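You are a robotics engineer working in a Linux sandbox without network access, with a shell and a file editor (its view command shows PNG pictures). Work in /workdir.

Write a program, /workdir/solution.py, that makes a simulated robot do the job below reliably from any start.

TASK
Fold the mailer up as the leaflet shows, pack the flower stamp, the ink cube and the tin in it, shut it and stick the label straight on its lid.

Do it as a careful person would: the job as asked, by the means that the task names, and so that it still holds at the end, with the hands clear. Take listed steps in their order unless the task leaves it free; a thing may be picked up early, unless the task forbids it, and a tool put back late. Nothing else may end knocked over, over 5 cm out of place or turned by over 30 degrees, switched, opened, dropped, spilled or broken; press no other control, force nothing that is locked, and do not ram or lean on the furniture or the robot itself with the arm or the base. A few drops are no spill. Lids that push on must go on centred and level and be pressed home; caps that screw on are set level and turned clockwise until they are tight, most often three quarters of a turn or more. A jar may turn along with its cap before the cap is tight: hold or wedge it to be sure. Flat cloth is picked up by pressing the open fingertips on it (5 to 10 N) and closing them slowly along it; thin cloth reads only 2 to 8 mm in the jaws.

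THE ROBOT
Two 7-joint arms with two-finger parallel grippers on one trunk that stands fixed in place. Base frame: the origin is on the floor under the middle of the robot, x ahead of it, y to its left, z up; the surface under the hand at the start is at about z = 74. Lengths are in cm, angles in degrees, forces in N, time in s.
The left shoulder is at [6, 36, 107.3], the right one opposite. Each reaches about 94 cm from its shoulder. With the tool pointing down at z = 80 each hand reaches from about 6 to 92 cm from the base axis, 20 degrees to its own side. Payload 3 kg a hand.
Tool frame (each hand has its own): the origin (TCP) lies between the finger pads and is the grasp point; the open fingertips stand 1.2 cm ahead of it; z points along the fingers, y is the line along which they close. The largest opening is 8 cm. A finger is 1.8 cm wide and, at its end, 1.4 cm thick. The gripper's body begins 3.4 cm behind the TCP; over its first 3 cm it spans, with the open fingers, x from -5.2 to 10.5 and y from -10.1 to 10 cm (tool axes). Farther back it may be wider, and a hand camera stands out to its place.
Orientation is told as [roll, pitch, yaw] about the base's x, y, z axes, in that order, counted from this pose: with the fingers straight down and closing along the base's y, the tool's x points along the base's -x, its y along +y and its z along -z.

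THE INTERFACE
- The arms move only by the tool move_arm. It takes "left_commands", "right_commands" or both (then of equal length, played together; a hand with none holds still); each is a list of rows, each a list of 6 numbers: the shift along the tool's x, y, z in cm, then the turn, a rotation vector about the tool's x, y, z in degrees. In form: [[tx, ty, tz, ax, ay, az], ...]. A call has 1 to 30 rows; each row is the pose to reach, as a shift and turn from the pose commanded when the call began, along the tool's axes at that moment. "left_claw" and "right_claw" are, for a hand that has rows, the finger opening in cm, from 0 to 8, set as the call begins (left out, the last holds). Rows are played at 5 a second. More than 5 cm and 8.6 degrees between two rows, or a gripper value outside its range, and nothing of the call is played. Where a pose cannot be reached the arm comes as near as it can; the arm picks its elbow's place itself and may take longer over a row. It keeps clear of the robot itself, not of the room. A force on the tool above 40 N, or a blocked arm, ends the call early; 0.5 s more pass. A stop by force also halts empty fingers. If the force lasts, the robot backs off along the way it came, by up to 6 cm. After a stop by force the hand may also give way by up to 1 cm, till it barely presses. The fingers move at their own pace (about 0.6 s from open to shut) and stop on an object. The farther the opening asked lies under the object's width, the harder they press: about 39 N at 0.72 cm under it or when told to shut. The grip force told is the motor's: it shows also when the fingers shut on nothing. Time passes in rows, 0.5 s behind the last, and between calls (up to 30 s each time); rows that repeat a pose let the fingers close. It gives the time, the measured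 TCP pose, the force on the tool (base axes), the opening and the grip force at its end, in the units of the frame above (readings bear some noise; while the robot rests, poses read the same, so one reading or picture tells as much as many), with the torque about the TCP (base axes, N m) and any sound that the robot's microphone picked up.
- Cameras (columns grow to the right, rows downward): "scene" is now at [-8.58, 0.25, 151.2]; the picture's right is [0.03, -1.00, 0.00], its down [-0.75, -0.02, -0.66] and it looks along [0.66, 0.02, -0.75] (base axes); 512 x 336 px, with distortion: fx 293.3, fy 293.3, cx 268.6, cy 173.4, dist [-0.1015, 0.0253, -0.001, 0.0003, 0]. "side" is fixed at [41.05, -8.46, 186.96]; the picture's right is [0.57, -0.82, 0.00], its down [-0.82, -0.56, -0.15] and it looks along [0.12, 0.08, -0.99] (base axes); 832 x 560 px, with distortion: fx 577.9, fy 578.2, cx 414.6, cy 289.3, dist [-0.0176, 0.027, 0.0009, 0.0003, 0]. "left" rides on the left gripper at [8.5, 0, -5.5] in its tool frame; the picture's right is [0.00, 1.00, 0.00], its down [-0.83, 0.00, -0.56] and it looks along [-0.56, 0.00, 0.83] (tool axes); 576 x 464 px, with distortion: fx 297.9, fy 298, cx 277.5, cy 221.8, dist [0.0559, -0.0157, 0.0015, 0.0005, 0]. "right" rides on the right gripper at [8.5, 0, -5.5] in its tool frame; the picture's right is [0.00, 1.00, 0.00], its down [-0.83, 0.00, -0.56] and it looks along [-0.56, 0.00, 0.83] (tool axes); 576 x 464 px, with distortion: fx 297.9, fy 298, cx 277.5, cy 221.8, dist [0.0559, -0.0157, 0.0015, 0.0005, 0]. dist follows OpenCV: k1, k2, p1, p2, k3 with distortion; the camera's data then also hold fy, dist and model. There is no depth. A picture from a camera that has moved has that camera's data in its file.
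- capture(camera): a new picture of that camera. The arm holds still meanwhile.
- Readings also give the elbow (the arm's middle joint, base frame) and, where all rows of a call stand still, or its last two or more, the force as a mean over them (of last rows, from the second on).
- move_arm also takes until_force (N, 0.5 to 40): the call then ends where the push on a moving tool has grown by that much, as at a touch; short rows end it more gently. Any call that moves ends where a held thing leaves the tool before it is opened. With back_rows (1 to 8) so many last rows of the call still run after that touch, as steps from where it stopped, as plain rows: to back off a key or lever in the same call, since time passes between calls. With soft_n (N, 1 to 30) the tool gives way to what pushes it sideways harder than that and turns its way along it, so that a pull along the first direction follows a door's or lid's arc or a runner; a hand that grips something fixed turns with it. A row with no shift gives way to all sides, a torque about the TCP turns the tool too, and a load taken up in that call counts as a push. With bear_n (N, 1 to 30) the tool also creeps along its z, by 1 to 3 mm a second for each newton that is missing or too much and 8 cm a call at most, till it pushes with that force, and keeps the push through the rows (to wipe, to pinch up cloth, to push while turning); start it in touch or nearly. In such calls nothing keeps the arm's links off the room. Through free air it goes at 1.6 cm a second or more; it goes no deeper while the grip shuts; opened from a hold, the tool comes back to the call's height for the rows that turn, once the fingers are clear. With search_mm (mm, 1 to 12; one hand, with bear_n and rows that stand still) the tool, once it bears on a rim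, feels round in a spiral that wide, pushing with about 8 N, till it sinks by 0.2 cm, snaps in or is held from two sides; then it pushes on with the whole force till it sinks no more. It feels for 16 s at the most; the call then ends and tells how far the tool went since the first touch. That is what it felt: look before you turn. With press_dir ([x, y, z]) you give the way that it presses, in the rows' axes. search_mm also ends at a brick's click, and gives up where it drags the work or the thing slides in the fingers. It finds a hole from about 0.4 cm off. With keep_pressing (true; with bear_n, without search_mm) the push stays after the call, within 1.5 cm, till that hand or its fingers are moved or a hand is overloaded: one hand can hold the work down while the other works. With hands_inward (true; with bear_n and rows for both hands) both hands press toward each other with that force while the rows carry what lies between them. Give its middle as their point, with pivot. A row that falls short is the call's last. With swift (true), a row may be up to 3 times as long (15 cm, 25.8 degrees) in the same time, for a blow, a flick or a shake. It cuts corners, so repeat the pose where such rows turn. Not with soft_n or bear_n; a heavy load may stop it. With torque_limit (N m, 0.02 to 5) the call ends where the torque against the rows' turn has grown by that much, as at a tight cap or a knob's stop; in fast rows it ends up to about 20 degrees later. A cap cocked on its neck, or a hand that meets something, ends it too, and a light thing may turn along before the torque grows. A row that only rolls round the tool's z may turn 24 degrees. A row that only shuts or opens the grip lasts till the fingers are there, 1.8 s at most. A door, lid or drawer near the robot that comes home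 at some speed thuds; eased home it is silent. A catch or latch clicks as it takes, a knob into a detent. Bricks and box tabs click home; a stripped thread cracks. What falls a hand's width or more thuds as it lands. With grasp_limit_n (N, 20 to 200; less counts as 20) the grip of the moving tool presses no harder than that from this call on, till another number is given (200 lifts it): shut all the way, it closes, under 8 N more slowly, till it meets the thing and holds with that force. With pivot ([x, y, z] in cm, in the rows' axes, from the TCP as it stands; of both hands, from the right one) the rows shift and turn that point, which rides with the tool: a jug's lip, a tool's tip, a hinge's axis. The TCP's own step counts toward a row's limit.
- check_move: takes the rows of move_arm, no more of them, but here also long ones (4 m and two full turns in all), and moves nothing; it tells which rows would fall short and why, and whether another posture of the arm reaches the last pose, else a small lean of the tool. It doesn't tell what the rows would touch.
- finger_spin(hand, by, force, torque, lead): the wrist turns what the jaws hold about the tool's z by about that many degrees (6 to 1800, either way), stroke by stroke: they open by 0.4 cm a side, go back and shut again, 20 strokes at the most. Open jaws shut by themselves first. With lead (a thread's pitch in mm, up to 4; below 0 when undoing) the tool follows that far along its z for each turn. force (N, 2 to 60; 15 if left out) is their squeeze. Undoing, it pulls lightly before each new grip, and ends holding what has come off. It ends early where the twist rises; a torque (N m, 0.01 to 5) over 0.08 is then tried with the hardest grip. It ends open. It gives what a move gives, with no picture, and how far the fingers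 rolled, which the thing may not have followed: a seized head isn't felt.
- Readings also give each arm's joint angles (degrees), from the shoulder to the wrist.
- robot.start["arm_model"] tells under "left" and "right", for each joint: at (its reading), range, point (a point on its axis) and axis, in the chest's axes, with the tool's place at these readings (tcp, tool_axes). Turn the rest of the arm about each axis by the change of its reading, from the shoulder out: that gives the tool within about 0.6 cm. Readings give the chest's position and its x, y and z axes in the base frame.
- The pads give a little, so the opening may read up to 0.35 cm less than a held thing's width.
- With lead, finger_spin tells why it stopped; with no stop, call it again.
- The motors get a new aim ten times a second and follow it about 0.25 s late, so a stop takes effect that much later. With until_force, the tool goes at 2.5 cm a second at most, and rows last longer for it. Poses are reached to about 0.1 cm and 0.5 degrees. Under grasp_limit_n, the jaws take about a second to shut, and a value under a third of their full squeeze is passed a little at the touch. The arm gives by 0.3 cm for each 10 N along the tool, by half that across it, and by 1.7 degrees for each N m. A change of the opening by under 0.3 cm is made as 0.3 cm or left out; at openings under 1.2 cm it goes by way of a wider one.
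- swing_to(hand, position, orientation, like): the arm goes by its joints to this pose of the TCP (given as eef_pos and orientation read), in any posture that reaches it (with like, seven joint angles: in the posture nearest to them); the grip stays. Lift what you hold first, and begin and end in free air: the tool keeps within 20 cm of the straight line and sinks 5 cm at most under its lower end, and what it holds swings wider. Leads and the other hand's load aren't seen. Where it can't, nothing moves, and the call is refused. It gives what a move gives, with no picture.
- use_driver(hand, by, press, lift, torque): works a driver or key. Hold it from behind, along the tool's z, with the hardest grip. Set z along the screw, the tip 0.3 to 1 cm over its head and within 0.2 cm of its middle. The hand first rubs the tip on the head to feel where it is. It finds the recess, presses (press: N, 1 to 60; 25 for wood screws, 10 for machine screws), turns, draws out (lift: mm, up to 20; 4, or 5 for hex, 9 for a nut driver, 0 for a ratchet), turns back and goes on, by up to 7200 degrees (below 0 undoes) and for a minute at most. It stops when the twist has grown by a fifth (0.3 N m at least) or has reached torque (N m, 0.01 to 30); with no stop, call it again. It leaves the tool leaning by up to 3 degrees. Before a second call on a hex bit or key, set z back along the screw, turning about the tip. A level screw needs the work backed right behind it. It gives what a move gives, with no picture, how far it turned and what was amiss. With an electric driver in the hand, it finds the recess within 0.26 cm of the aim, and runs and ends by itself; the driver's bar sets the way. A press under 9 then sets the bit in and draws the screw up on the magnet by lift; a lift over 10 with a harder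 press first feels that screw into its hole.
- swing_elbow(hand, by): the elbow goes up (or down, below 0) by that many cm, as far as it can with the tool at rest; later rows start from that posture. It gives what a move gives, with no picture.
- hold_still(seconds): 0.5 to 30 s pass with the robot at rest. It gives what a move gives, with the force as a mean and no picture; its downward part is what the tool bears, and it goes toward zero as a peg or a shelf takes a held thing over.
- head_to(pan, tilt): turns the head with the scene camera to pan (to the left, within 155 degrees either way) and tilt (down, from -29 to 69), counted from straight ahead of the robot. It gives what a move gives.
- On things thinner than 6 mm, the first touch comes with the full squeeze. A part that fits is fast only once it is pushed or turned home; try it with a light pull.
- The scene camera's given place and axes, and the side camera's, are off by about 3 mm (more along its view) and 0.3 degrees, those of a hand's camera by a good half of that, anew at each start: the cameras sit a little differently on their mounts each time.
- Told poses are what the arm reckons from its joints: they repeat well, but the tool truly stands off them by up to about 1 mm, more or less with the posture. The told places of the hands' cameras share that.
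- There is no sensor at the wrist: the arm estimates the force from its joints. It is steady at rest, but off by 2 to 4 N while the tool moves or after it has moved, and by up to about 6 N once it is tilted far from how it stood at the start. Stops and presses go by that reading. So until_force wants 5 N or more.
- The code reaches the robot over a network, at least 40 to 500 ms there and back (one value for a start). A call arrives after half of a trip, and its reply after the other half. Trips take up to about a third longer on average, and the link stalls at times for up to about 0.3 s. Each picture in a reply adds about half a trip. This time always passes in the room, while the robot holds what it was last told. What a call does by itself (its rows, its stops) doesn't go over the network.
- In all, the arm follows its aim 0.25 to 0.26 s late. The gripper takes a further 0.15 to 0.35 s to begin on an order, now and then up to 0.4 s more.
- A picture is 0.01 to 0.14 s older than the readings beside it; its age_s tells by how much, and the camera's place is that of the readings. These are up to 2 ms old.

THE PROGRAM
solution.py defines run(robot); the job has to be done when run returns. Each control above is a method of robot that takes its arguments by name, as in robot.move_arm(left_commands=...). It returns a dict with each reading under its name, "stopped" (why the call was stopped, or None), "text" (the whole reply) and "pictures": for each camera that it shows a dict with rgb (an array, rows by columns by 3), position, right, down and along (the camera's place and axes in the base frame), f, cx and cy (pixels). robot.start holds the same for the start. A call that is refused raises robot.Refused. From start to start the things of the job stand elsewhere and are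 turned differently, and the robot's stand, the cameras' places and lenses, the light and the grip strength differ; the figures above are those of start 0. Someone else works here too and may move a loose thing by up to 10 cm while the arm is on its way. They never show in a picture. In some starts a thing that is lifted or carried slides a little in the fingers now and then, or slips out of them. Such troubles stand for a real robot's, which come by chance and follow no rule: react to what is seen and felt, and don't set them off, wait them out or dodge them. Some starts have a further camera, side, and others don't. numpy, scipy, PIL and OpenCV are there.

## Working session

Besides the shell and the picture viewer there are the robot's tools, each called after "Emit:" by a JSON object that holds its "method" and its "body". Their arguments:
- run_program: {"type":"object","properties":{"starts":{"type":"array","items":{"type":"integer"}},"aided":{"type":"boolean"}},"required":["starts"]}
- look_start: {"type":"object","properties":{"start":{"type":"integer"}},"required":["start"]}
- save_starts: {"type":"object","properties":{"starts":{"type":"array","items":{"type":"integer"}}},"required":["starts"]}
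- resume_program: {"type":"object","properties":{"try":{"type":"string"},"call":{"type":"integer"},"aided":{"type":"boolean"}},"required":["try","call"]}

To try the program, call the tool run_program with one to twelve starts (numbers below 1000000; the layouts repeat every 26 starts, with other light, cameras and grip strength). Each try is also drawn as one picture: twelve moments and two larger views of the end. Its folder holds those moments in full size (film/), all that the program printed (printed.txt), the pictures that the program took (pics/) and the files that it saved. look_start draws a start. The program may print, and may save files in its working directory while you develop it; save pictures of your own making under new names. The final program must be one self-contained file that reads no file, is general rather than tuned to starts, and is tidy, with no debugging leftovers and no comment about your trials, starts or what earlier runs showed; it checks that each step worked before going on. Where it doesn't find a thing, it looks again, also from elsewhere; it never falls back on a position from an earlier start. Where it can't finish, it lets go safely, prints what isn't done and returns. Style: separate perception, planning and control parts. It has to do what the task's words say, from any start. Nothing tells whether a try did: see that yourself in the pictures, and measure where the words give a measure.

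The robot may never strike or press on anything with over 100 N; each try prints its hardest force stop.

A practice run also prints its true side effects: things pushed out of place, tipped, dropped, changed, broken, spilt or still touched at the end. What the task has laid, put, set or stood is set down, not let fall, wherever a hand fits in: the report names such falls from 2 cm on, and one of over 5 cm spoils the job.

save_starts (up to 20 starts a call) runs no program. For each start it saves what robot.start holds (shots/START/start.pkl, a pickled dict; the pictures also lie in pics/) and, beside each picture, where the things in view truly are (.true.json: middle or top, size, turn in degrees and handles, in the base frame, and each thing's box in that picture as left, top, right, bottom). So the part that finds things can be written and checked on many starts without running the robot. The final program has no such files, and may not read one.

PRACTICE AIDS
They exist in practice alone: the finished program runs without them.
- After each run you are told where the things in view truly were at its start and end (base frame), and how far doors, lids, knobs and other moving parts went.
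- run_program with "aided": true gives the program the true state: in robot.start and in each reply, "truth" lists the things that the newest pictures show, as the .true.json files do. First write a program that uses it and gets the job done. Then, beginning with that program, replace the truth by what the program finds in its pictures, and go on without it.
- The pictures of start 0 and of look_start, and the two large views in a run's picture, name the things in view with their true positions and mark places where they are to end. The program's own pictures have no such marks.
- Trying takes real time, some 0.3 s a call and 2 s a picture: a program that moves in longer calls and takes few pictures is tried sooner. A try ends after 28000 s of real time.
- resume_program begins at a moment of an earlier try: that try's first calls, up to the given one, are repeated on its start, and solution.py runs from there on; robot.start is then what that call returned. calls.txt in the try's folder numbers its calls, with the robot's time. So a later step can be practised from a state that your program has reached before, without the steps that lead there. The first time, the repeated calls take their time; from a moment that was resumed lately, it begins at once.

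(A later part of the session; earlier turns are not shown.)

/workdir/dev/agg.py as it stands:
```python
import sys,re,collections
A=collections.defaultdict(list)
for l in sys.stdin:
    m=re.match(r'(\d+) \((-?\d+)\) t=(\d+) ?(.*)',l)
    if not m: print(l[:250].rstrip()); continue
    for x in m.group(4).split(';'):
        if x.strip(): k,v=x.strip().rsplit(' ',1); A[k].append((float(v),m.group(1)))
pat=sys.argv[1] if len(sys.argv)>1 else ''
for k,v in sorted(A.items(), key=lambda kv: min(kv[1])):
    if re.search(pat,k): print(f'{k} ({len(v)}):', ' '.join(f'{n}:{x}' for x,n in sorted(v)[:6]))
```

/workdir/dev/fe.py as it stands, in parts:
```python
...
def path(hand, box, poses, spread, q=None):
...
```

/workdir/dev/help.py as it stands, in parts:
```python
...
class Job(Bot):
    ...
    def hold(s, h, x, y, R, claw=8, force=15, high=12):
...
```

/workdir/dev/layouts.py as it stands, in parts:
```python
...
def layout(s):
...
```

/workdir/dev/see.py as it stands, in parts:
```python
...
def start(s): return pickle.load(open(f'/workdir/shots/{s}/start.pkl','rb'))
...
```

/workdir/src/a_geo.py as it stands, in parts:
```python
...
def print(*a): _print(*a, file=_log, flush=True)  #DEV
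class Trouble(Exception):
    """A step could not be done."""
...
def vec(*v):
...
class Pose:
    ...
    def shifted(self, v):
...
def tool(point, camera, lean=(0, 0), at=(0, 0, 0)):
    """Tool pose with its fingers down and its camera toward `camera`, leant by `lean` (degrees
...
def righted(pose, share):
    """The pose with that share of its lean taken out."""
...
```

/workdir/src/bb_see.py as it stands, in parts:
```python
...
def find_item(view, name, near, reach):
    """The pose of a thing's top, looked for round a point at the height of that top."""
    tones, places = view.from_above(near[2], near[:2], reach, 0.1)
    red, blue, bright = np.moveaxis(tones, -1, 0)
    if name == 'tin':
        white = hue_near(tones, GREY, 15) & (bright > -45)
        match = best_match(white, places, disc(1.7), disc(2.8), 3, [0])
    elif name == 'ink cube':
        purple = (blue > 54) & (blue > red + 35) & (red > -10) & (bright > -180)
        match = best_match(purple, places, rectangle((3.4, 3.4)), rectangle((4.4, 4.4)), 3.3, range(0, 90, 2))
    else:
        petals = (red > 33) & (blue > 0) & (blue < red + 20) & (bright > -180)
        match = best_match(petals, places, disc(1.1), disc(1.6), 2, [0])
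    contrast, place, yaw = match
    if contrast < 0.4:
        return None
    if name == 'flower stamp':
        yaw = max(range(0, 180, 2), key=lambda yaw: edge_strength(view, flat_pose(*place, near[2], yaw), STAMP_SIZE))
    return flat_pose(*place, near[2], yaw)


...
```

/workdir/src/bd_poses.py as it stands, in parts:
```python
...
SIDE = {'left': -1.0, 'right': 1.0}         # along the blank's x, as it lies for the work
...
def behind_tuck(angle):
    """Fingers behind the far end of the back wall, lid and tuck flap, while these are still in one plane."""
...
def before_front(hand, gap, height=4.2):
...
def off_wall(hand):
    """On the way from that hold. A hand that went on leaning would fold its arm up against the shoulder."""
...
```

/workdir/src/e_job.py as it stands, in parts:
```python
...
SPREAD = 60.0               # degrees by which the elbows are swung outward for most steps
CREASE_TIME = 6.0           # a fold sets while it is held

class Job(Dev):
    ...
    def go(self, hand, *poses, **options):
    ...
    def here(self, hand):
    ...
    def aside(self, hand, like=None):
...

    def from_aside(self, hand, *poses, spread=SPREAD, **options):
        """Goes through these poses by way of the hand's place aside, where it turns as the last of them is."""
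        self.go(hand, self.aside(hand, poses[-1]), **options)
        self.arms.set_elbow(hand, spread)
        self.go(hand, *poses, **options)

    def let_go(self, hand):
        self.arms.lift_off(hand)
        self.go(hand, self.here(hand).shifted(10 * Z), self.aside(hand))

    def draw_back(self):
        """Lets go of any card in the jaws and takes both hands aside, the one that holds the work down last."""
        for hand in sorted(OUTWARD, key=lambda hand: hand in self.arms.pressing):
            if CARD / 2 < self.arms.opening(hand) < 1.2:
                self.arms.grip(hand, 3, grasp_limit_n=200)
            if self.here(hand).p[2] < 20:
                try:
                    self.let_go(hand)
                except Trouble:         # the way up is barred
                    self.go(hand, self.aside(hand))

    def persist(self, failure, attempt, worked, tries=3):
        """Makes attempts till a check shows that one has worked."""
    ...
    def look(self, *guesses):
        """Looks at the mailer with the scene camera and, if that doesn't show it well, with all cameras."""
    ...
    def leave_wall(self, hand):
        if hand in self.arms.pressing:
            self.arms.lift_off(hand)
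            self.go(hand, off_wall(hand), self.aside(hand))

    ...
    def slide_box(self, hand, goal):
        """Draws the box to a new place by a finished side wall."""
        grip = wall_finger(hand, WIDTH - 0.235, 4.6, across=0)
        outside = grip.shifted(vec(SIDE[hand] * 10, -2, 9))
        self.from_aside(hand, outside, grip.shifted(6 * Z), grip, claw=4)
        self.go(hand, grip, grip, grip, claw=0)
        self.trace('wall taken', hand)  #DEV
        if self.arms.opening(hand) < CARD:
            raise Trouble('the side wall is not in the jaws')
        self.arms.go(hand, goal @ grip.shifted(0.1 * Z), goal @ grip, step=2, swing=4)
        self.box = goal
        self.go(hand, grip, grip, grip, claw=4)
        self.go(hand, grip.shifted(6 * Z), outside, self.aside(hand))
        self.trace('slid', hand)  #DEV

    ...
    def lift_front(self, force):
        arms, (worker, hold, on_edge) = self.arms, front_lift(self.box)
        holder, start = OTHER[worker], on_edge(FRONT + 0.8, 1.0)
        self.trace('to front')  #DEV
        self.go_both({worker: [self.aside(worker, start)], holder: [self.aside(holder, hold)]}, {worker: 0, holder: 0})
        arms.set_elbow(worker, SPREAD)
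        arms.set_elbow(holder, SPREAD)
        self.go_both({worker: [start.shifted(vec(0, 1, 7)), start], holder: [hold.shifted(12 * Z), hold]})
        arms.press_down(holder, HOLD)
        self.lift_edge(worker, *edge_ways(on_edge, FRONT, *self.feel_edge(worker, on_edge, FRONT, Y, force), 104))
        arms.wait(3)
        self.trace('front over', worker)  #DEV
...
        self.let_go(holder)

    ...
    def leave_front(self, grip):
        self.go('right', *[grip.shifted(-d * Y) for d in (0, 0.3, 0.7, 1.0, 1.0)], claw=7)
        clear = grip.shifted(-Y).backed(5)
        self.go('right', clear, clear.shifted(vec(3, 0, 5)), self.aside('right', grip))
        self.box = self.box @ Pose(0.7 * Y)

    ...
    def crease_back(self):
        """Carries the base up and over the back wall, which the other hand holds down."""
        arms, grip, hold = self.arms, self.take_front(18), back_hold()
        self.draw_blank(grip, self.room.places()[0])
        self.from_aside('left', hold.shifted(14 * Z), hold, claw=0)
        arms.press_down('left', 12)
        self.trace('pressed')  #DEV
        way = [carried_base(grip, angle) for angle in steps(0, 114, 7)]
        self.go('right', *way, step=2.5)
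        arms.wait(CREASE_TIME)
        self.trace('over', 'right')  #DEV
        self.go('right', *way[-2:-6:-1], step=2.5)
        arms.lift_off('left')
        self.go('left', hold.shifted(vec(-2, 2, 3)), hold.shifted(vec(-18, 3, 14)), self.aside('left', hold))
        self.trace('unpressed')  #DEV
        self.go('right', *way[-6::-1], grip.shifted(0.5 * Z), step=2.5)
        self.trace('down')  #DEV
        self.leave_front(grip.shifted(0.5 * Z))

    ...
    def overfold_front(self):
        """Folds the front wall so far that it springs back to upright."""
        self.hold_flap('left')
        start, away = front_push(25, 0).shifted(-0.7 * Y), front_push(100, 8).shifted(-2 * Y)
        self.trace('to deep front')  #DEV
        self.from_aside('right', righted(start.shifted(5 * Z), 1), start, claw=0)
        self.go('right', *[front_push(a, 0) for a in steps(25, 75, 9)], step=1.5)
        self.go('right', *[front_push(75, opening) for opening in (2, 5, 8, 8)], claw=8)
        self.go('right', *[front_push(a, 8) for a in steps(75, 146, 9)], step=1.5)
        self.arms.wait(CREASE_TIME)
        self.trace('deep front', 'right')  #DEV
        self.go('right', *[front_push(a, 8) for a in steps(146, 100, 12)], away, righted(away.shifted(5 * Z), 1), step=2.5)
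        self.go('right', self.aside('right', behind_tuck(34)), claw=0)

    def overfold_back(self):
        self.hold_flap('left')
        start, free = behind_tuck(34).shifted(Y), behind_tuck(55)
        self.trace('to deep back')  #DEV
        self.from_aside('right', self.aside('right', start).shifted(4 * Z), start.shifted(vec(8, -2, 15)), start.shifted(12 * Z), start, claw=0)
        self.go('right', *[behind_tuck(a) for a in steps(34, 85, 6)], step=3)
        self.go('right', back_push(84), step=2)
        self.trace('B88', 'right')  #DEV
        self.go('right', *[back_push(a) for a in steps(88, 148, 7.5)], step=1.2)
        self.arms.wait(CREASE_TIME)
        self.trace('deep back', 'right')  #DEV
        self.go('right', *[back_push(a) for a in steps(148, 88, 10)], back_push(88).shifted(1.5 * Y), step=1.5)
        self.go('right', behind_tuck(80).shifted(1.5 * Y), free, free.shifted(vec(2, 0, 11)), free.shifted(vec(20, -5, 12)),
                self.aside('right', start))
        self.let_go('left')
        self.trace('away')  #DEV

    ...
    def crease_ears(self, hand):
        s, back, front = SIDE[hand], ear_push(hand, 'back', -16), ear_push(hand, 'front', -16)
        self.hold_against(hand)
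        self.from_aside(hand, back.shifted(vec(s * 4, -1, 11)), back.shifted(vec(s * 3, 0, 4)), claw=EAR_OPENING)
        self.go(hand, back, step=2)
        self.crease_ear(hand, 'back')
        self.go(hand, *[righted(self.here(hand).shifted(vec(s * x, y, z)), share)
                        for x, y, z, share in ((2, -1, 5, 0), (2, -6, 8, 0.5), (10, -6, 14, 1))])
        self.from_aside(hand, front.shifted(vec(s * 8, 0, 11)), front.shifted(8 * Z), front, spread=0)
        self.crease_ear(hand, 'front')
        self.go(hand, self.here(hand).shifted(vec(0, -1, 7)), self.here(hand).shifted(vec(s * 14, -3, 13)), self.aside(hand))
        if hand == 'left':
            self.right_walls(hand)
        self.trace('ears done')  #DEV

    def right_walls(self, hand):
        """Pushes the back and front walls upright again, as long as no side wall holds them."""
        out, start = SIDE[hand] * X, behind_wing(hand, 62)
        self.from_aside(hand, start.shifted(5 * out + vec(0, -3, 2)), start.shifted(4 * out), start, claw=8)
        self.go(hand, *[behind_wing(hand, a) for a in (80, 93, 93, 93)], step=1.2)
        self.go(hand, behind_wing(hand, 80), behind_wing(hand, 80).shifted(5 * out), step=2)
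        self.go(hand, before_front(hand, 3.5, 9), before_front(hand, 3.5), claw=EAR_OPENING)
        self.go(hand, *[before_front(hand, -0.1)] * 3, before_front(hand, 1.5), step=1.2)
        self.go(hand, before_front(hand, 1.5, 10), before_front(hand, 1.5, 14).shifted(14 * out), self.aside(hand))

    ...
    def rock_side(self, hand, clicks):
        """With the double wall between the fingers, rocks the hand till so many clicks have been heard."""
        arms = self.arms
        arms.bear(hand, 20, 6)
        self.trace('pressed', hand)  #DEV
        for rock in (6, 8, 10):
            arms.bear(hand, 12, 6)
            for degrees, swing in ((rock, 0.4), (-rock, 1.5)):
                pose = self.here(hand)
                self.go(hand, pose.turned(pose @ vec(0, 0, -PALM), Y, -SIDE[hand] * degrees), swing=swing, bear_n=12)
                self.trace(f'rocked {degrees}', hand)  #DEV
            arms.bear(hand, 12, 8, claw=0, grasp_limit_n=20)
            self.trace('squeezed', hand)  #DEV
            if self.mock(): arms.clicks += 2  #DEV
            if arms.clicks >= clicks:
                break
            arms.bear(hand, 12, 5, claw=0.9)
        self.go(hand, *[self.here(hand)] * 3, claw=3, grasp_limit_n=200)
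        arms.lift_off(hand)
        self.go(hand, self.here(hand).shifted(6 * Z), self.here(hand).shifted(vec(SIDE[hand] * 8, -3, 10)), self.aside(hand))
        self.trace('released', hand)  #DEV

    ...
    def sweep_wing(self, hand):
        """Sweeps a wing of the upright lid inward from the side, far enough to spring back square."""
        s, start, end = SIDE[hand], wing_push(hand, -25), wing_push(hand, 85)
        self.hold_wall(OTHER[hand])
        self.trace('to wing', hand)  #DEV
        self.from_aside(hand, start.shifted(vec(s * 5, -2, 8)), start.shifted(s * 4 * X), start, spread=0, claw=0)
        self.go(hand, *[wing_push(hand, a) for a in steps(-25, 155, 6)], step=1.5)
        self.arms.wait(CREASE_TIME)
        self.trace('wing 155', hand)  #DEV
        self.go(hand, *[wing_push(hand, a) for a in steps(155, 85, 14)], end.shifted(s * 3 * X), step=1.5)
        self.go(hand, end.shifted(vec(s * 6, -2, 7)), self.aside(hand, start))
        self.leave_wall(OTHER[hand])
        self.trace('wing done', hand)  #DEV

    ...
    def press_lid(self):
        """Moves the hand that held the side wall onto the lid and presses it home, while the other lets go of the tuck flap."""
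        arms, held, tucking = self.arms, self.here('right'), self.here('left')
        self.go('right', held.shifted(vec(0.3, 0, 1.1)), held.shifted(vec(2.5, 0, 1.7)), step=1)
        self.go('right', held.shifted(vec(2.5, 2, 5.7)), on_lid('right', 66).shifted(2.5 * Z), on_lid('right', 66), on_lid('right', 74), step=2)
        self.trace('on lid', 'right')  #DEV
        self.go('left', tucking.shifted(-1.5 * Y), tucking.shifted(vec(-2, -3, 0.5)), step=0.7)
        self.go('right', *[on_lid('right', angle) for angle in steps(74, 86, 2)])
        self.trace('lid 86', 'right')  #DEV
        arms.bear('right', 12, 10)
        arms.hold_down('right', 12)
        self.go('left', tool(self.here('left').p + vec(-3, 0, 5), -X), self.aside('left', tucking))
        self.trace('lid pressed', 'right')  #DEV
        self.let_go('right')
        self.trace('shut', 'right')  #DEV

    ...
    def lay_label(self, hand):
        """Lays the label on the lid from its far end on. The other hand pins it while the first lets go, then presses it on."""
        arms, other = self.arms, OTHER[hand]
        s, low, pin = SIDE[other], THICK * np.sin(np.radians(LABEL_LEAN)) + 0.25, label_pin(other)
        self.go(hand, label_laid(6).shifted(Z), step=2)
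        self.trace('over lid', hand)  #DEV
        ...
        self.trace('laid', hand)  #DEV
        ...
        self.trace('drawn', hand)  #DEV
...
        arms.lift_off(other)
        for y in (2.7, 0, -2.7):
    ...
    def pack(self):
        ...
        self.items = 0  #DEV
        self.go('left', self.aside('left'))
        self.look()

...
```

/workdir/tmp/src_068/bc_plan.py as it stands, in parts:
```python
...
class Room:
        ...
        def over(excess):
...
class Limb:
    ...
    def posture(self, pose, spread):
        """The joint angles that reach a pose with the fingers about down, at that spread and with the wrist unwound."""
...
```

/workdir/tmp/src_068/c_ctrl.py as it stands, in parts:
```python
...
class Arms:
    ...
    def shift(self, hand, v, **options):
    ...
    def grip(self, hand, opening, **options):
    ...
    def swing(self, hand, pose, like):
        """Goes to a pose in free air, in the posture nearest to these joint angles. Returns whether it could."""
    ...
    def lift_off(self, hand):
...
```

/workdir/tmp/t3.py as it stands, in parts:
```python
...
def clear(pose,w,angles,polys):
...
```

```bash
cd /workdir; python3 - <<'E'
import sys; sys.path.insert(0,'dev'); from sub import sub
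sub('bb_see','if contrast < 0.4:','if contrast < 0.36:')
J='e_job'
sub(J,'''    def from_aside(self, hand, *poses, spread=SPREAD, **options):
        """Goes through these poses by way of the hand's place aside, where it turns as the last of them is."""
        self.go(hand, self.aside(hand, poses[-1]), **options)
''','''    def swing_aside(self, hand, like=None):
        pose = self.box @ self.aside(hand, like)
        if not self.arms.swing(hand, pose, self.arms.limbs[hand].posture(pose, SPREAD)):
            raise Trouble(f'the {hand} arm could not be swung aside')

    def go_aside(self, hand, *poses, like=None, **options):
        """Goes through these poses to the hand's place aside. An arm that winds itself up in free air goes on by its joints."""
        try:
            self.go(hand, *poses, self.aside(hand, like), **options)
        except Trouble:
            if self.here(hand).p[2] < FREE_AIR:
                raise
            print('   UNWIND')  #DEV
            self.swing_aside(hand, like)

    def from_aside(self, hand, *poses, spread=SPREAD, **options):
        """Goes through these poses by way of the hand's place aside, where it turns as the last of them is."""
        self.go_aside(hand, like=poses[-1], **options)
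''')
sub(J,"CREASE_TIME = 6.0 ","FREE_AIR = 10.0             # the height from which an arm may be swung by its joints\nCREASE_TIME = 6.0 ")
sub(J,"self.go(hand, self.here(hand).shifted(10 * Z), self.aside(hand))","self.go_aside(hand, self.here(hand).shifted(10 * Z))")
sub(J,'''                try:
                    self.let_go(hand)
                except Trouble:         # the way up is barred
                    self.go(hand, self.aside(hand))
''','''                with suppress(Trouble):         # the way up may be barred
                    self.arms.lift_off(hand)
                    self.arms.shift(hand, 10 * Z)
                self.go_aside(hand)
''')
sub(J,"self.go(hand, off_wall(hand), self.aside(hand))","self.go_aside(hand, off_wall(hand))")
sub(J,"self.go(hand, grip.shifted(6 * Z), outside, self.aside(hand))","self.go_aside(hand, grip.shifted(6 * Z), outside)")
sub(J,"self.go(worker, self.here(worker).shifted(-6 * Y), start.shifted(7 * Z), self.aside(worker, start), step=3)","self.go_aside(worker, self.here(worker).shifted(-6 * Y), start.shifted(7 * Z), like=start, step=3)")
sub(J,"self.go('right', clear, clear.shifted(vec(3, 0, 5)), self.aside('right', grip))","self.go_aside('right', clear, clear.shifted(vec(3, 0, 5)))")
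sub(J,"self.go('left', hold.shifted(vec(-2, 2, 3)), hold.shifted(vec(-18, 3, 14)), self.aside('left', hold))","self.go_aside('left', hold.shifted(vec(-2, 2, 3)), hold.shifted(vec(-18, 3, 14)))")
sub(J,'''away, righted(away.shifted(5 * Z), 1), step=2.5)
        self.go('right', self.aside('right', behind_tuck(34)), claw=0)''','''away, righted(away.shifted(5 * Z), 1), step=2.5)
        self.go_aside('right', like=behind_tuck(34), claw=0)''')
sub(J,'''        self.go('right', behind_tuck(80).shifted(1.5 * Y), free, free.shifted(vec(2, 0, 11)), free.shifted(vec(20, -5, 12)),
                self.aside('right', start))''','''        self.go_aside('right', behind_tuck(80).shifted(1.5 * Y), free, free.shifted(vec(2, 0, 11)), free.shifted(vec(20, -5, 12)))''')
sub(J,'''        self.go(hand, *[righted(self.here(hand).shifted(vec(s * x, y, z)), share)
                        for x, y, z, share in ((2, -1, 5, 0), (2, -6, 8, 0.5), (10, -6, 14, 1))])
''','''        self.go_aside(hand, *[righted(self.here(hand).shifted(vec(s * x, y, z)), share)
                              for x, y, z, share in ((2, -1, 5, 0), (2, -6, 8, 0.5), (10, -6, 14, 1))], like=front)
''')
sub(J,"self.go(hand, self.here(hand).shifted(vec(0, -1, 7)), self.here(hand).shifted(vec(s * 14, -3, 13)), self.aside(hand))","self.go_aside(hand, self.here(hand).shifted(vec(0, -1, 7)), self.here(hand).shifted(vec(s * 14, -3, 13)))")
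sub(J,"self.go(hand, before_front(hand, 1.5, 10), before_front(hand, 1.5, 14).shifted(14 * out), self.aside(hand))","self.go_aside(hand, before_front(hand, 1.5, 9), before_front(hand, -2, 14).shifted(14 * out))")
sub(J,"self.go(hand, self.here(hand).shifted(6 * Z), self.here(hand).shifted(vec(SIDE[hand] * 8, -3, 10)), self.aside(hand))","self.go_aside(hand, self.here(hand).shifted(6 * Z), self.here(hand).shifted(vec(SIDE[hand] * 8, -3, 10)))")
sub(J,"self.go(hand, end.shifted(vec(s * 6, -2, 7)), self.aside(hand, start))","self.go_aside(hand, end.shifted(vec(s * 6, -2, 7)))")
sub(J,"self.go('left', tool(self.here('left').p + vec(-3, 0, 5), -X), self.aside('left', tucking))","self.go_aside('left', tool(self.here('left').p + vec(-3, 0, 5), -X))")
sub(J,"self.go('left', self.aside('left'))\n        self.look()","self.go_aside('left')\n        self.look()")
sub(J,"self.go(hand, free.shifted(vec(0, -5, 3.5)), righted(free.shifted(vec(-s * 22, 1, 13.5)), 0.4))","self.go(hand, free.shifted(vec(0, -5, 3.5)), free.shifted(vec(-s * 6, -2, 10)))\n        self.swing_aside(hand)")
E
./build all; WHY=FOLD OMP_NUM_THREADS=1 LIM=0.25 python3 dev/runmock.py 2>/dev/null| grep -v "^[0-9]* (.*t=[0-9]* $" | cut -c1-150 | grep -E "hold_wall|leave_wall|label|take_front|overfold" | sed -E "s/\['([a-z_]+)', '[a-z_<>]+'\]/\1/" | sort -k4 | awk '{print}' | head -50
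```

```text
   to deep front:r.FOLD -0.1 from_aside box[ 44. -10.] p[10. -9. 11.] lean[-0. -0.] q[-79  46  91 162 -72  49 -12]
   to deep front:r.FOLD -0.5 from_aside box[ 45. -13.] p[  7. -11.  10.] lean[ 0. -0.] q[-77  43  87 163 -75  45 -10]
   placed:r.FOLD -0.5 from_aside box[ 44. -10.] p[ 8. -8. 14.] lean[18.  0.] q[-84  63  86 163 -79  45 -16]
   placed:r.FOLD -0.5 from_aside box[ 45. -13.] p[ 8. -8. 14.] lean[18. -0.] q[-91  62  87 163 -75  45 -25]
   released:l.FOLD -0.8 go_aside box[40. 10.] p[-12.  -4.  12.] lean[-23.  -6.] q[-96  66  79 164 -84  41 -20]
   slid:l.FOLD -0.8 from_aside box[40. 10.] p[-14.  -4.  13.] lean[-17.  -4.] q[-98  64  85 164 -79  48 -20]
   drawn:l.FOLD -1.8 lay_label box[40. 10.] p[-4. -5. 19.] lean[ -0. -52.] q[  56  -22  -16  170 -117   35   49]
   placed:r.FOLD -0.1 from_aside box[44. -8.] p[ 8. -8. 14.] lean[18. -0.] q[-81  58  86 162 -76  41 -16]
   released:l.FOLD 0.2 go_aside box[44. 11.] p[-12.  -4.  12.] lean[-23.  -6.] q[-95  76  78 160 -90  50 -13]
   slid:l.FOLD 0.2 from_aside box[44. 11.] p[-14.  -4.  13.] lean[-17.  -4.] q[-95  63  84 160 -80  46 -15]
   drawn:l.FOLD -0.5 lay_label box[44. 11.] p[-4. -5. 19.] lean[ -0. -52.] q[  55  -16  -18  165 -115   36   50]
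   slid:l.FOLD -0.0 from_aside box[44. 16.] p[-12.  -4.  12.] lean[-23.  -6.] q[-102   65   78  161  -81   41  -25]
   released:l.FOLD -0.1 go_aside box[44. 16.] p[-12.  -4.  12.] lean[-23.  -6.] q[-103   65   79  161  -80   40  -25]
   drawn:l.FOLD -1.2 lay_label box[44. 16.] p[-4. -5. 19.] lean[ -0. -52.] q[  49  -22  -23  169 -124   33   50]
   drawn:l.FOLD -0.3 lay_label box[45. 11.] p[-4. -5. 19.] lean[ -0. -52.] q[  55  -15  -19  164 -115   35   51]
   drawn:l.FOLD -0.5 lay_label box[46. 17.] p[-4. -5. 19.] lean[ -0. -52.] q[  48  -20  -24  167 -127   32   51]
   swung:r.FOLD -0.1 peel_label box[47.  8.] p[45. -8. 13.] lean[ 13. -49.] q[ 13 -12 -22 172 148  32 -82]
   wing 155:l.FOLD -0.8 go_aside box[40. 10.] p[-12.  -4.  12.] lean[-23.  -6.] q[-97  72  78 164 -87  47 -19]
   wing 155:l.FOLD 0.2 go_aside box[44. 11.] p[-12.  -4.  12.] lean[-23.  -6.] q[-93  65  78 160 -85  39 -14]
   wing 155:l.FOLD -0.0 go_aside box[44. 16.] p[-12.  -4.  12.] lean[-23.  -6.] q[-105   78   79  161  -86   52  -24]
   deep front:r.FOLD 0.0 overfold_front box[ 44. -10.] p[  4. -12.   9.] lean[ 5. -0.] q[-61  41  80 161 -78  37   0]
   deep front:r.FOLD -0.4 overfold_front box[ 45. -13.] p[  4. -12.   9.] lean[ 5. -0.] q[-69  40  81 162 -77  36  -6]
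```

```bash
cd /workdir; sed -i 's/free.shifted(vec(0, -5, 3.5)), free.shifted(vec(-s \* 6, -2, 10)))/free.shifted(vec(0, -4.5, 3.5)), free.shifted(vec(-s * 3, -3, 7)))/' src/e_job.py; ./build all; cat dev/plan2.py | head -40; python3 - <<'E'
import sys; sys.path.insert(0,'/workdir/dev')
from layouts import layout
for n in (13,23,9,18,16,6,7,1,19,24): 
    T=layout(n); print(n, {k[:7]:(T[k]['centre'][:2],T[k]['yaw']) for k in ('mailer','project board','label feeder')})
E
```

```text
from plan import *
ims=[]
for s in range(26):
    T,r,b=room(s); sh=r.make_room(b); bd=T['project board']; r.set_board(flat_pose(*(np.array(bd['centre'][:2])+sh[:2]),74.9,bd['yaw'])); P=r.places()
    I=[(np.array(T[n]['centre'][:2])+sh[:2]) for n in ('tin','ink cube','flower stamp')]
    print(s,f'e{r.edge:.0f}',[p.p[:2].tolist() for p in P],np.round(r.costs,0),' items in box',[(P[1].inverse()@vec(*i,74))[:2].round().astype(int).tolist() for i in I],'shoulder',[int(np.linalg.norm(i-(6,36))) for i in I],'feeder',(P[1].inverse()@vec(*T['label feeder']['centre'][:2],74))[:2].round().astype(int).tolist() if 'label feeder' in T else '')
    ims.append(draw(s,T,r,[(b,(0,0,255)),(P[0],(190,190,190)),(P[1],(0,190,190))],2.3))
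sheet(ims,'/workdir/tmp/a.png')
13 {'mailer': ([44.7, 11.9], -105.0), 'project': ([46.0, 42.7], 77.0), 'label f': ([58.1, -22.9], -111.0)}
23 {'mailer': ([40.3, 1.4], -90.0), 'project': ([43.1, 41.7], -163.0), 'label f': ([53.0, -23.1], -106.0)}
9 {'mailer': ([43.2, 7.6], -64.0), 'project': ([43.8, 32.5], -77.0), 'label f': ([57.0, -28.2], -84.0)}
18 {'mailer': ([47.8, 5.1], -96.0), 'project': ([57.2, 34.0], 123.0), 'label f': ([63.2, -26.6], -71.0)}
16 {'mailer': ([41.3, 7.2], -102.0), 'project': ([43.8, 42.6], -12.0), 'label f': ([np.float64(49.212145627172866), np.float64(-23.63939270392059)], -67.0)}
6 {'mailer': ([49.6, 0.3], -91.0), 'project': ([57.2, 39.7], -142.0), 'label f': ([np.float64(67.08677772780057), np.float64(-25.270540376106926)], -63.0)}
7 {'mailer': ([40.9, 0.2], -105.0), 'project': ([48.0, 36.3], 42.0), 'label f': ([np.float64(51.6642952128429), np.float64(-31.54257974507163)], -107.0)}
1 {'mailer': ([60.8, -3.3], -19.0), 'project': ([59.9, 41.8], 34.0), 'label f': ([64.0, -28.0], -90.0)}
19 {'mailer': ([41.1, -3.2], -81.0), 'project': ([39.5, 27.9], -109.0), 'label f': ([48.9, -34.6], -74.0)}
24 {'mailer': ([54.4, -13.2], -32.0), 'project': ([43.7, 22.2], -179.0), 'label f': ([61.4, -42.5], -120.0)}
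```

```bash
cd /workdir; python3 - <<'E'
import sys; sys.path.insert(0,'dev'); from sub import sub
sub('bc_plan',"+ 3 * over(39 + 0.4 * np.maximum(abs(y - 2) - 6, 0) - x) + 3 * over(x - 50) + 3 * over(abs(y - 4) - 12)",
"+ 1.5 * over(34 - np.hypot(x - 11.5, abs(y) - 15)) + 3 * over(40 - x) + 3 * over(x - 50) + 2 * over(abs(y - 4) - 12.5)")
sub('bc_plan',"np.arange(-20, 18, 0.5)","np.arange(-20, 20, 0.5)")
E
./build all; cd dev; python3 plan2.py | cut -c1-170; cd ..; OMP_NUM_THREADS=1 LIM=0.6 python3 dev/runmock.py > tmp/m.txt; python3 dev/agg.py < tmp/m.txt
```

```text
0 e39 [[46.0, -3.0], [47.0, 4.5]] [0. 0.]  items in box [[-26, 7], [-33, 4], [-41, 0]] shoulder [48, 44, 42] feeder [37, 20]
1 e39 [[46.0, 2.5], [47.0, 11.5]] [0. 1.]  items in box [[-23, 18], [-30, 13], [-37, 8]] shoulder [58, 54, 50] feeder [40, 17]
2 e34 [[46.0, -3.0], [47.0, 5.5]] [0. 0.]  items in box [[-33, 13], [-29, 6], [-26, -2]] shoulder [54, 46, 39] feeder [38, 18]
3 e38 [[45.5, -9.5], [46.5, -2.0]] [0. 0.]  items in box [[-17, 14], [-23, 8], [-28, 2]] shoulder [58, 50, 43] feeder [46, 17]
4 e38 [[45.5, -10.0], [46.0, 1.0]] [1. 0.]  items in box [[-33, 17], [-26, 13], [-19, 9]] shoulder [56, 53, 51] feeder [40, 21]
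5 e34 [[43.0, -9.5], [47.0, -0.5]] [1. 0.]  items in box [[-23, 1], [-20, 8], [-16, 16]] shoulder [43, 52, 60] feeder [47, 17]
6 e38 [[45.5, -2.5], [45.5, 10.0]] [0. 1.]  items in box [[-36, 7], [-30, 12], [-23, 17]] shoulder [47, 51, 56] feeder [35, 22]
7 e24 [[41.5, 3.0], [47.0, 11.5]] [1. 1.]  items in box [[-19, 7], [-25, 1], [-31, -5]] shoulder [47, 42, 36] feeder [43, 5]
8 e34 [[43.5, -8.5], [47.0, 2.5]] [0. 0.]  items in box [[-22, 11], [-22, 2], [-21, -6]] shoulder [52, 44, 37] feeder [40, 15]
9 e28 [[44.0, 2.0], [47.0, 12.5]] [0. 1.]  items in box [[-22, -10], [-24, -2], [-25, 6]] shoulder [31, 39, 47] feeder [41, 10]
10 e38 [[46.0, -3.0], [46.5, 1.0]] [0. 0.]  items in box [[-36, 9], [-36, 18], [-36, 26]] shoulder [49, 58, 66] feeder [29, 24]
11 e28 [[43.5, -3.0], [47.0, 0.5]] [0. 0.]  items in box [[-23, 25], [-21, 17], [-19, 9]] shoulder [67, 60, 53] feeder [48, 10]
12 e28 [[45.0, -0.5], [45.0, 8.0]] [0. 1.]  items in box [[-15, 22], [-19, 15], [-24, 8]] shoulder [62, 54, 47] feeder [41, 12]
13 e28 [[43.5, 10.0], [50.0, 16.5]] [2. 6.]  items in box [[-24, 4], [-26, -4], [-28, -12]] shoulder [48, 40, 33] feeder [39, 8]
14 e29 [[44.0, -4.5], [46.0, 4.5]] [0. 0.]  items in box [[-28, 9], [-25, 1], [-22, -7]] shoulder [48, 41, 34] feeder [43, 9]
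15 e38 [[46.0, -3.0], [46.0, 1.0]] [0. 0.]  items in box [[-24, 20], [-31, 24], [-38, 29]] shoulder [60, 64, 68] feeder [34, 23]
16 e24 [[41.5, 7.0], [45.5, 17.0]] [6. 4.]  items in box [[-19, -7], [-28, -5], [-36, -3]] shoulder [32, 35, 39] feeder [41, 4]
17 e38 [[46.0, -3.0], [46.5, 1.5]] [0. 0.]  items in box [[-46, 26], [-40, 20], [-35, 14]] shoulder [67, 60, 54] feeder [29, 23]
18 e34 [[42.0, -3.0], [46.5, 11.5]] [0. 1.]  items in box [[-31, 18], [-26, 11], [-22, 4]] shoulder [58, 51, 44] feeder [38, 17]
19 e23 [[41.0, -1.5], [47.0, 7.5]] [7. 0.]  items in box [[-27, -14], [-24, -6], [-21, 2]] shoulder [26, 35, 43] feeder [42, 2]
20 e28 [[42.5, -1.5], [47.0, 10.0]] [0. 1.]  items in box [[-33, 11], [-28, 4], [-23, -3]] shoulder [52, 44, 38] feeder [42, 12]
21 e34 [[44.0, 0.0], [47.0, 9.0]] [0. 1.]  items in box [[-19, 8], [-20, 17], [-20, 25]] shoulder [49, 58, 66] feeder [42, 13]
22 e44 [[50.5, -6.0], [51.0, 1.0]] [5. 5.]  items in box [[-24, 15], [-25, 6], [-25, -2]] shoulder [60, 52, 44] feeder [39, 25]
23 e24 [[41.0, 6.5], [45.0, 17.0]] [7. 7.]  items in box [[-36, -6], [-28, -3], [-20, -1]] shoulder [37, 36, 38] feeder [40, 8]
24 e32 [[44.5, -13.0], [47.0, 0.5]] [1. 0.]  items in box [[-34, -3], [-26, -3], [-17, -3]] shoulder [37, 39, 41] feeder [43, 14]
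25 e33 [[45.5, -4.5], [46.5, 2.0]] [0. 0.]  items in box [[-27, -2], [-31, 6], [-35, 13]] shoulder [39, 46, 53] feeder [40, 13]
front ear back:l.speed (6): 20:-4.3 18:-3.9 7:-3.8 19:-2.8 21:0.1 11:0.5
lid 86:l.FOLD (2): 23:-0.9 16:-0.7
front over:l.FOLD (2): 13:-0.8 16:-0.8
to tin:l.FOLD (3): 19:-0.7 9:-0.7 16:-0.2
swung:l.speed (1): 8:-0.6
back ear back:l.wind (3): 13:-0.5 23:-0.4 16:-0.3
at front ear:l.wind (3): 13:-0.5 16:-0.3 23:-0.3
drawn:l.FOLD (2): 23:-0.5 16:-0.3
placed:r.FOLD (7): 24:-0.5 5:-0.5 8:-0.1 4:0.4 18:0.5 3:0.5
to deep front:r.FOLD (4): 24:-0.5 5:-0.1 8:0.3 4:0.5
down:r.FOLD (7): 5:-0.5 24:-0.3 8:-0.1 18:0.4 19:0.4 4:0.5
to front:l.FOLD (2): 16:-0.4 13:-0.3
hover:l.FOLD (4): 19:-0.4 9:-0.1 16:0.5 13:0.6
gripped:l.FOLD (4): 19:-0.4 9:-0.2 16:0.4 13:0.5
deep front:r.FOLD (3): 24:-0.4 5:0.0 8:0.4
pinched:r.feeder (1): 1:-0.3
back ear back:l.FOLD (3): 13:-0.3 7:-0.2 19:0.5
on lid:l.FOLD (2): 23:-0.2 16:-0.0
swung:r.FOLD (1): 19:-0.1
pinched:r.j7 (1): 12:0.0
64:l.FOLD (2): 13:0.0 16:0.0
to flower stamp:l.FOLD (1): 13:-0.0
swung:r.j5 (1): 4:0.0
to pinch:r.feeder (1): 1:0.1
to pinch:r.j7 (1): 12:0.1
released:l.FOLD (2): 23:0.1 16:0.4
slid:l.FOLD (2): 23:0.2 16:0.4
wing 155:l.FOLD (2): 23:0.2 16:0.4
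drawn:r.j7 (12): 6:0.2 12:0.3 19:0.3 2:0.3 0:0.4 11:0.4
front over:r.FOLD (1): 19:0.3
away:r.feeder (1): 19:0.3
to front:r.feeder (1): 24:0.3
back ear back:l.j4 (2): 13:0.4 7:0.5
64:r.feeder (1): 24:0.4
free:l.board (1): 24:0.4
placed:l.board (2): 11:0.5 3:0.5
shut:r.wind (1): 19:0.5
shut:r.FOLD (1): 19:0.6
```

```bash
cd /workdir; python3 - <<'E'
import sys; sys.path.insert(0,'dev'); from sub import sub
sub('e_job',"        self.swing_aside(hand)\n        arms.lift_off(other)","        self.swing_aside(hand, like=tool(Z, -Y))\n        arms.lift_off(other)")
E
./build all; OMP_NUM_THREADS=1 LIM=0.6 python3 dev/runmock.py 0 6 13 23 | python3 dev/agg.py; rm -rf tmp/src_070; cp -r src tmp/src_070
```

```text
lid 86:l.FOLD (1): 23:-0.9
front over:l.FOLD (1): 13:-0.8
back ear back:l.wind (2): 13:-0.5 23:-0.4
at front ear:l.wind (2): 13:-0.5 23:-0.3
drawn:l.FOLD (1): 23:-0.5
to front:l.FOLD (1): 13:-0.3
back ear back:l.FOLD (1): 13:-0.3
on lid:l.FOLD (1): 23:-0.2
64:l.FOLD (1): 13:0.0
to flower stamp:l.FOLD (1): 13:-0.0
released:l.FOLD (1): 23:0.1
slid:l.FOLD (1): 23:0.2
wing 155:l.FOLD (1): 23:0.2
back ear back:l.j4 (1): 13:0.4
gripped:l.FOLD (1): 13:0.5
hover:l.FOLD (1): 13:0.6
```

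Emit:
{"method": "run_program", "body": {"starts": [117,123,120,101,111,79,102,87,90,83,86,82], "aided": true}}

```text
start 117: the program ran to its end; ended at 756 s after 356 calls; force stops 2, the hardest at 44 N; side effects: none; picture: runs/070_start117/film.png
truly, at the start (base frame, cm): mailer middle [44.7, 11.9, 74.1], turned -105.0 degrees; flower stamp middle [37.9, 44.6, 75.8], turned 81.0 degrees; mailer inside top [45.1, 11.8, 74.2], turned -105.0 degrees; ink cube middle [46.0, 42.7, 75.8], turned 71.0 degrees; tin middle [54.1, 40.8, 75.7], turned 77.0 degrees; label middle [54.0, -21.4, 81.5], turned -111.0 degrees; mailer right back ear middle [50.3, -0.9, 74.1], turned to 0.0 degrees (shut 90.0, open 0.0); mailer right lid wing middle [59.4, -2.5, 74.1], turned to 0.0 degrees (shut 90.0, open 0.0); mailer right outer wall middle [41.7, 0.6, 74.1], turned to -0.0 degrees (shut 90.0, open 0.0); mailer right wall top middle [40.8, -2.6, 74.1], turned to 0.0 degrees (shut 90.0, open 0.0); mailer back wall middle [53.4, 9.6, 74.1], turned to -0.0 degrees (shut 90.0, open 0.0); mailer right inner wall middle [39.9, -5.7, 74.1], turned to 0.0 degrees (shut 90.0, open 0.0); mailer lid middle [61.9, 7.3, 74.1], turned to 0.0 degrees (shut 90.0, open 0.0); project board middle [46.0, 42.7, 74.4], turned 77.0 degrees; label feeder middle [58.0, -22.9, 77.7], turned -111.0 degrees; mailer right front ear middle [33.4, 3.7, 74.1], turned to -0.0 degrees (shut 90.0, open 0.0)
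truly, at the end (base frame, cm): mailer middle [49.9, 16.2, 74.1], turned -91.0 degrees; flower stamp middle [47.6, 14.1, 75.1], turned 89.0 degrees; mailer inside top [50.3, 16.2, 74.2], turned -91.0 degrees; ink cube middle [47.7, 19.8, 75.1], turned 87.0 degrees; tin middle [51.6, 17.0, 75.0], turned 120.0 degrees; label middle [54.0, -21.4, 81.5], turned -111.0 degrees; mailer right lid wing middle [49.3, 8.7, 81.7], turned to 97.4 degrees (shut 90.0, open 0.0); mailer left lid wing middle [49.5, 23.6, 81.7], turned to 97.0 degrees (shut 90.0, open 0.0); mailer right wall top middle [49.7, 7.8, 80.3], turned to 91.7 degrees (shut 90.0, open 0.0); mailer left wall top middle [50.0, 24.5, 80.3], turned to 87.9 degrees (shut 90.0, open 0.0); mailer lid middle [50.8, 16.1, 83.5], turned to 54.8 degrees (shut 90.0, open 0.0); mailer tuck flap middle [43.4, 16.3, 85.9], turned to 50.5 degrees (shut 90.0, open 0.0); mailer right back ear middle [52.9, 7.7, 77.0], turned to 89.5 degrees (shut 90.0, open 0.0); mailer right outer wall middle [49.7, 7.6, 77.2], turned to 89.6 degrees (shut 90.0, open 0.0); mailer right inner wall middle [49.7, 8.1, 77.2], turned to 87.7 degrees (shut 90.0, open 0.0); mailer left outer wall middle [50.0, 24.8, 77.2], turned to 89.6 degrees (shut 90.0, open 0.0)
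truly, parts that move: mailer right back ear turns from 90 (shut) to 0 (open) degrees: 0 at the start, -12.8 to 157.1 on the way, 89.5 at the end; mailer right lid wing turns from 90 (shut) to 0 (open) degrees: 0 at the start, -1.3 to 165.5 on the way, 97.4 at the end; mailer right outer wall turns from 90 (shut) to 0 (open) degrees: -0 at the start, -2.1 to 90.5 on the way, 89.6 at the end; mailer right wall top turns from 90 (shut) to 0 (open) degrees: 0 at the start, -3.2 to 96.7 on the way, 91.7 at the end; mailer back wall turns from 90 (shut) to 0 (open) degrees: -0 at the start, -0 to 146.7 on the way, 91.2 at the end; mailer right inner wall turns from 90 (shut) to 0 (open) degrees: 0 at the start, 0 to 142.5 on the way, 87.7 at the end; mailer lid turns from 90 (shut) to 0 (open) degrees: 0 at the start, -4.6 to 87.7 on the way, 54.8 at the end; mailer right front ear turns from 90 (shut) to 0 (open) degrees: -0 at the start, -10.4 to 160.7 on the way, 89.5 at the end

start 123: the program ran to its end; ended at 657 s after 298 calls; force stops 4, the hardest at 43 N; side effects: kit label feed is still touched; kit box right inner is still touched; picture: runs/070_start123/film.png
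truly, at the start (base frame, cm): mailer middle [41.1, -3.2, 74.1], turned -81.0 degrees; flower stamp middle [47.4, 25.3, 75.8], turned -105.0 degrees; mailer inside top [41.5, -3.2, 74.2], turned -81.0 degrees; ink cube middle [39.5, 27.9, 75.8], turned -115.0 degrees; tin middle [31.6, 30.6, 75.7], turned -109.0 degrees; label middle [44.8, -35.8, 81.5], turned -74.0 degrees; mailer right lid wing middle [60.4, -10.3, 74.1], turned to 0.0 degrees (shut 90.0, open 0.0); project board middle [39.5, 27.9, 74.4], turned -109.0 degrees; label feeder middle [48.9, -34.6, 77.7], turned -74.0 degrees; mailer right back ear middle [51.5, -12.6, 74.1], turned to 0.0 degrees (shut 90.0, open 0.0); leaflet middle [83.1, -0.6, 87.3], turned -82.0 degrees; mailer right inner wall middle [44.0, -21.3, 74.1], turned to 0.0 degrees (shut 90.0, open 0.0); mailer right wall top middle [43.5, -18.1, 74.1], turned to 0.0 degrees (shut 90.0, open 0.0); mailer lid middle [58.6, -0.4, 74.1], turned to -0.0 degrees (shut 90.0, open 0.0); mailer left inner wall middle [38.2, 14.9, 74.1], turned to 0.0 degrees (shut 90.0, open 0.0); mailer left lid wing middle [57.2, 9.6, 74.1], turned to 0.0 degrees (shut 90.0, open 0.0)
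truly, at the end (base frame, cm): mailer middle [41.8, -2.0, 74.1], turned -87.0 degrees; flower stamp middle [48.8, 28.8, 75.8], turned -104.0 degrees; mailer inside top [42.2, -2.0, 74.2], turned -87.0 degrees; ink cube middle [40.9, 31.4, 75.8], turned -114.0 degrees; tin middle [33.0, 34.1, 75.7], turned -108.0 degrees; label middle [44.9, -36.0, 81.5], turned -73.0 degrees; mailer right wall top middle [42.6, -17.0, 74.1], turned to -0.5 degrees (shut 90.0, open 0.0); mailer right inner wall middle [42.7, -20.3, 74.1], turned to 1.2 degrees (shut 90.0, open 0.0); mailer right outer wall middle [42.4, -13.7, 74.1], turned to -0.8 degrees (shut 90.0, open 0.0); mailer right front ear middle [35.8, -13.3, 77.0], turned to -0.5 degrees (shut 90.0, open 0.0); mailer right back ear middle [49.4, -12.5, 76.9], turned to -0.6 degrees (shut 90.0, open 0.0); mailer right lid wing middle [53.0, -11.5, 85.2], turned to 0.2 degrees (shut 90.0, open 0.0); mailer front wall middle [35.2, -2.3, 77.1], turned to 76.7 degrees (shut 90.0, open 0.0); label feeder middle [49.0, -34.8, 77.7], turned -73.0 degrees; mailer back wall middle [48.9, -1.6, 77.0], turned to 66.4 degrees (shut 90.0, open 0.0); mailer left lid wing middle [51.9, 8.7, 85.2], turned to 1.0 degrees (shut 90.0, open 0.0)
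truly, parts that move: mailer right lid wing turns from 90 (shut) to 0 (open) degrees: 0 at the start, 0 to 0.4 on the way, 0.2 at the end; mailer right back ear turns from 90 (shut) to 0 (open) degrees: 0 at the start, -12.5 to 0.4 on the way, -0.6 at the end; mailer right inner wall turns from 90 (shut) to 0 (open) degrees: 0 at the start, 0 to 2 on the way, 1.2 at the end; mailer right wall top turns from 90 (shut) to 0 (open) degrees: 0 at the start, -1.2 to 1.9 on the way, -0.5 at the end; mailer lid turns from 90 (shut) to 0 (open) degrees: -0 at the start, -0.8 to 2.7 on the way, -0.2 at the end; mailer left inner wall turns from 90 (shut) to 0 (open) degrees: 0 at the start, -105.8 to 21.6 on the way, -63.9 at the end; mailer left lid wing turns from 90 (shut) to 0 (open) degrees: 0 at the start, 0 to 2.9 on the way, 1 at the end; mailer right outer wall turns from 90 (shut) to 0 (open) degrees: -0 at the start, -0.8 to 3.3 on the way, -0.8 at the end

start 120: the program ran to its end; ended at 858 s after 390 calls; force stops 1, the hardest at 40 N; side effects: none; picture: runs/070_start120/film.png
truly, at the start (base frame, cm): mailer middle [41.3, 7.2, 74.1], turned -102.0 degrees; flower stamp middle [45.6, 50.7, 75.8], turned -8.0 degrees; mailer inside top [41.7, 7.2, 74.2], turned -102.0 degrees; ink cube middle [43.8, 42.6, 75.8], turned -18.0 degrees; tin middle [42.0, 34.5, 75.7], turned -12.0 degrees; label middle [45.3, -25.3, 81.5], turned -67.0 degrees; leaflet middle [83.0, 5.0, 87.3], turned -90.0 degrees; project board middle [43.8, 42.6, 74.4], turned -12.0 degrees; mailer tuck flap middle [67.0, 1.7, 74.1], turned to -0.0 degrees (shut 90.0, open 0.0); mailer lid middle [58.7, 3.5, 74.1], turned to 0.0 degrees (shut 90.0, open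 0.0); mailer left inner wall middle [45.1, 25.1, 74.1], turned to 0.0 degrees (shut 90.0, open 0.0); mailer left lid wing middle [61.0, 13.4, 74.1], turned to 0.0 degrees (shut 90.0, open 0.0); mailer right lid wing middle [56.8, -6.4, 74.1], turned to 0.0 degrees (shut 90.0, open 0.0); mailer back wall middle [50.1, 5.4, 74.1], turned to -0.0 degrees (shut 90.0, open 0.0); mailer left wall top middle [44.5, 21.9, 74.1], turned to 0.0 degrees (shut 90.0, open 0.0); mailer left back ear middle [52.2, 16.1, 74.1], turned to 0.0 degrees (shut 90.0, open 0.0)
truly, at the end (base frame, cm): mailer middle [46.3, 16.6, 74.1], turned -94.0 degrees; flower stamp middle [43.5, 14.5, 75.1], turned 86.0 degrees; mailer inside top [46.7, 16.6, 74.2], turned -94.0 degrees; ink cube middle [44.0, 20.0, 75.1], turned -8.0 degrees; tin middle [47.7, 17.1, 75.0], turned 28.0 degrees; label middle [45.3, -25.3, 81.5], turned -67.0 degrees; project board middle [41.4, 44.2, 74.4], turned -9.0 degrees; mailer left wall top middle [46.9, 25.0, 80.3], turned to 94.4 degrees (shut 90.0, open 0.0); mailer left outer wall middle [46.9, 25.2, 77.2], turned to 89.6 degrees (shut 90.0, open 0.0); mailer left inner wall middle [46.9, 24.7, 77.2], turned to 84.9 degrees (shut 90.0, open 0.0); mailer left front ear middle [43.6, 25.2, 77.1], turned to 89.5 degrees (shut 90.0, open 0.0); mailer left back ear middle [50.1, 24.7, 77.0], turned to 89.5 degrees (shut 90.0, open 0.0); mailer left lid wing middle [46.8, 24.0, 77.8], turned to 98.4 degrees (shut 90.0, open 0.0); mailer lid middle [46.4, 16.6, 80.1], turned to 91.5 degrees (shut 90.0, open 0.0); dabber middle [54.5, -50.5, 77.4], turned 90.0 degrees; paint middle [62.0, -55.5, 76.5], turned -90.0 degrees
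truly, parts that move: mailer tuck flap turns from 90 (shut) to 0 (open) degrees: -0 at the start, -1 to 113.7 on the way, 88.1 at the end; mailer lid turns from 90 (shut) to 0 (open) degrees: 0 at the start, -4.7 to 91.5 on the way, 91.5 at the end; mailer left inner wall turns from 90 (shut) to 0 (open) degrees: 0 at the start, 0 to 140.4 on the way, 84.9 at the end; mailer left lid wing turns from 90 (shut) to 0 (open) degrees: 0 at the start, -1.4 to 168.3 on the way, 98.4 at the end; mailer right lid wing turns from 90 (shut) to 0 (open) degrees: 0 at the start, -1.4 to 162.9 on the way, 95.3 at the end; mailer back wall turns from 90 (shut) to 0 (open) degrees: -0 at the start, -0 to 146.9 on the way, 90.6 at the end; mailer left wall top turns from 90 (shut) to 0 (open) degrees: 0 at the start, -3.6 to 95.9 on the way, 94.4 at the end; mailer left back ear turns from 90 (shut) to 0 (open) degrees: 0 at the start, -13.1 to 150 on the way, 89.5 at the end

start 101: the program ran to its end; ended at 922 s after 418 calls; force stops 0; side effects: none; picture: runs/070_start101/film.png
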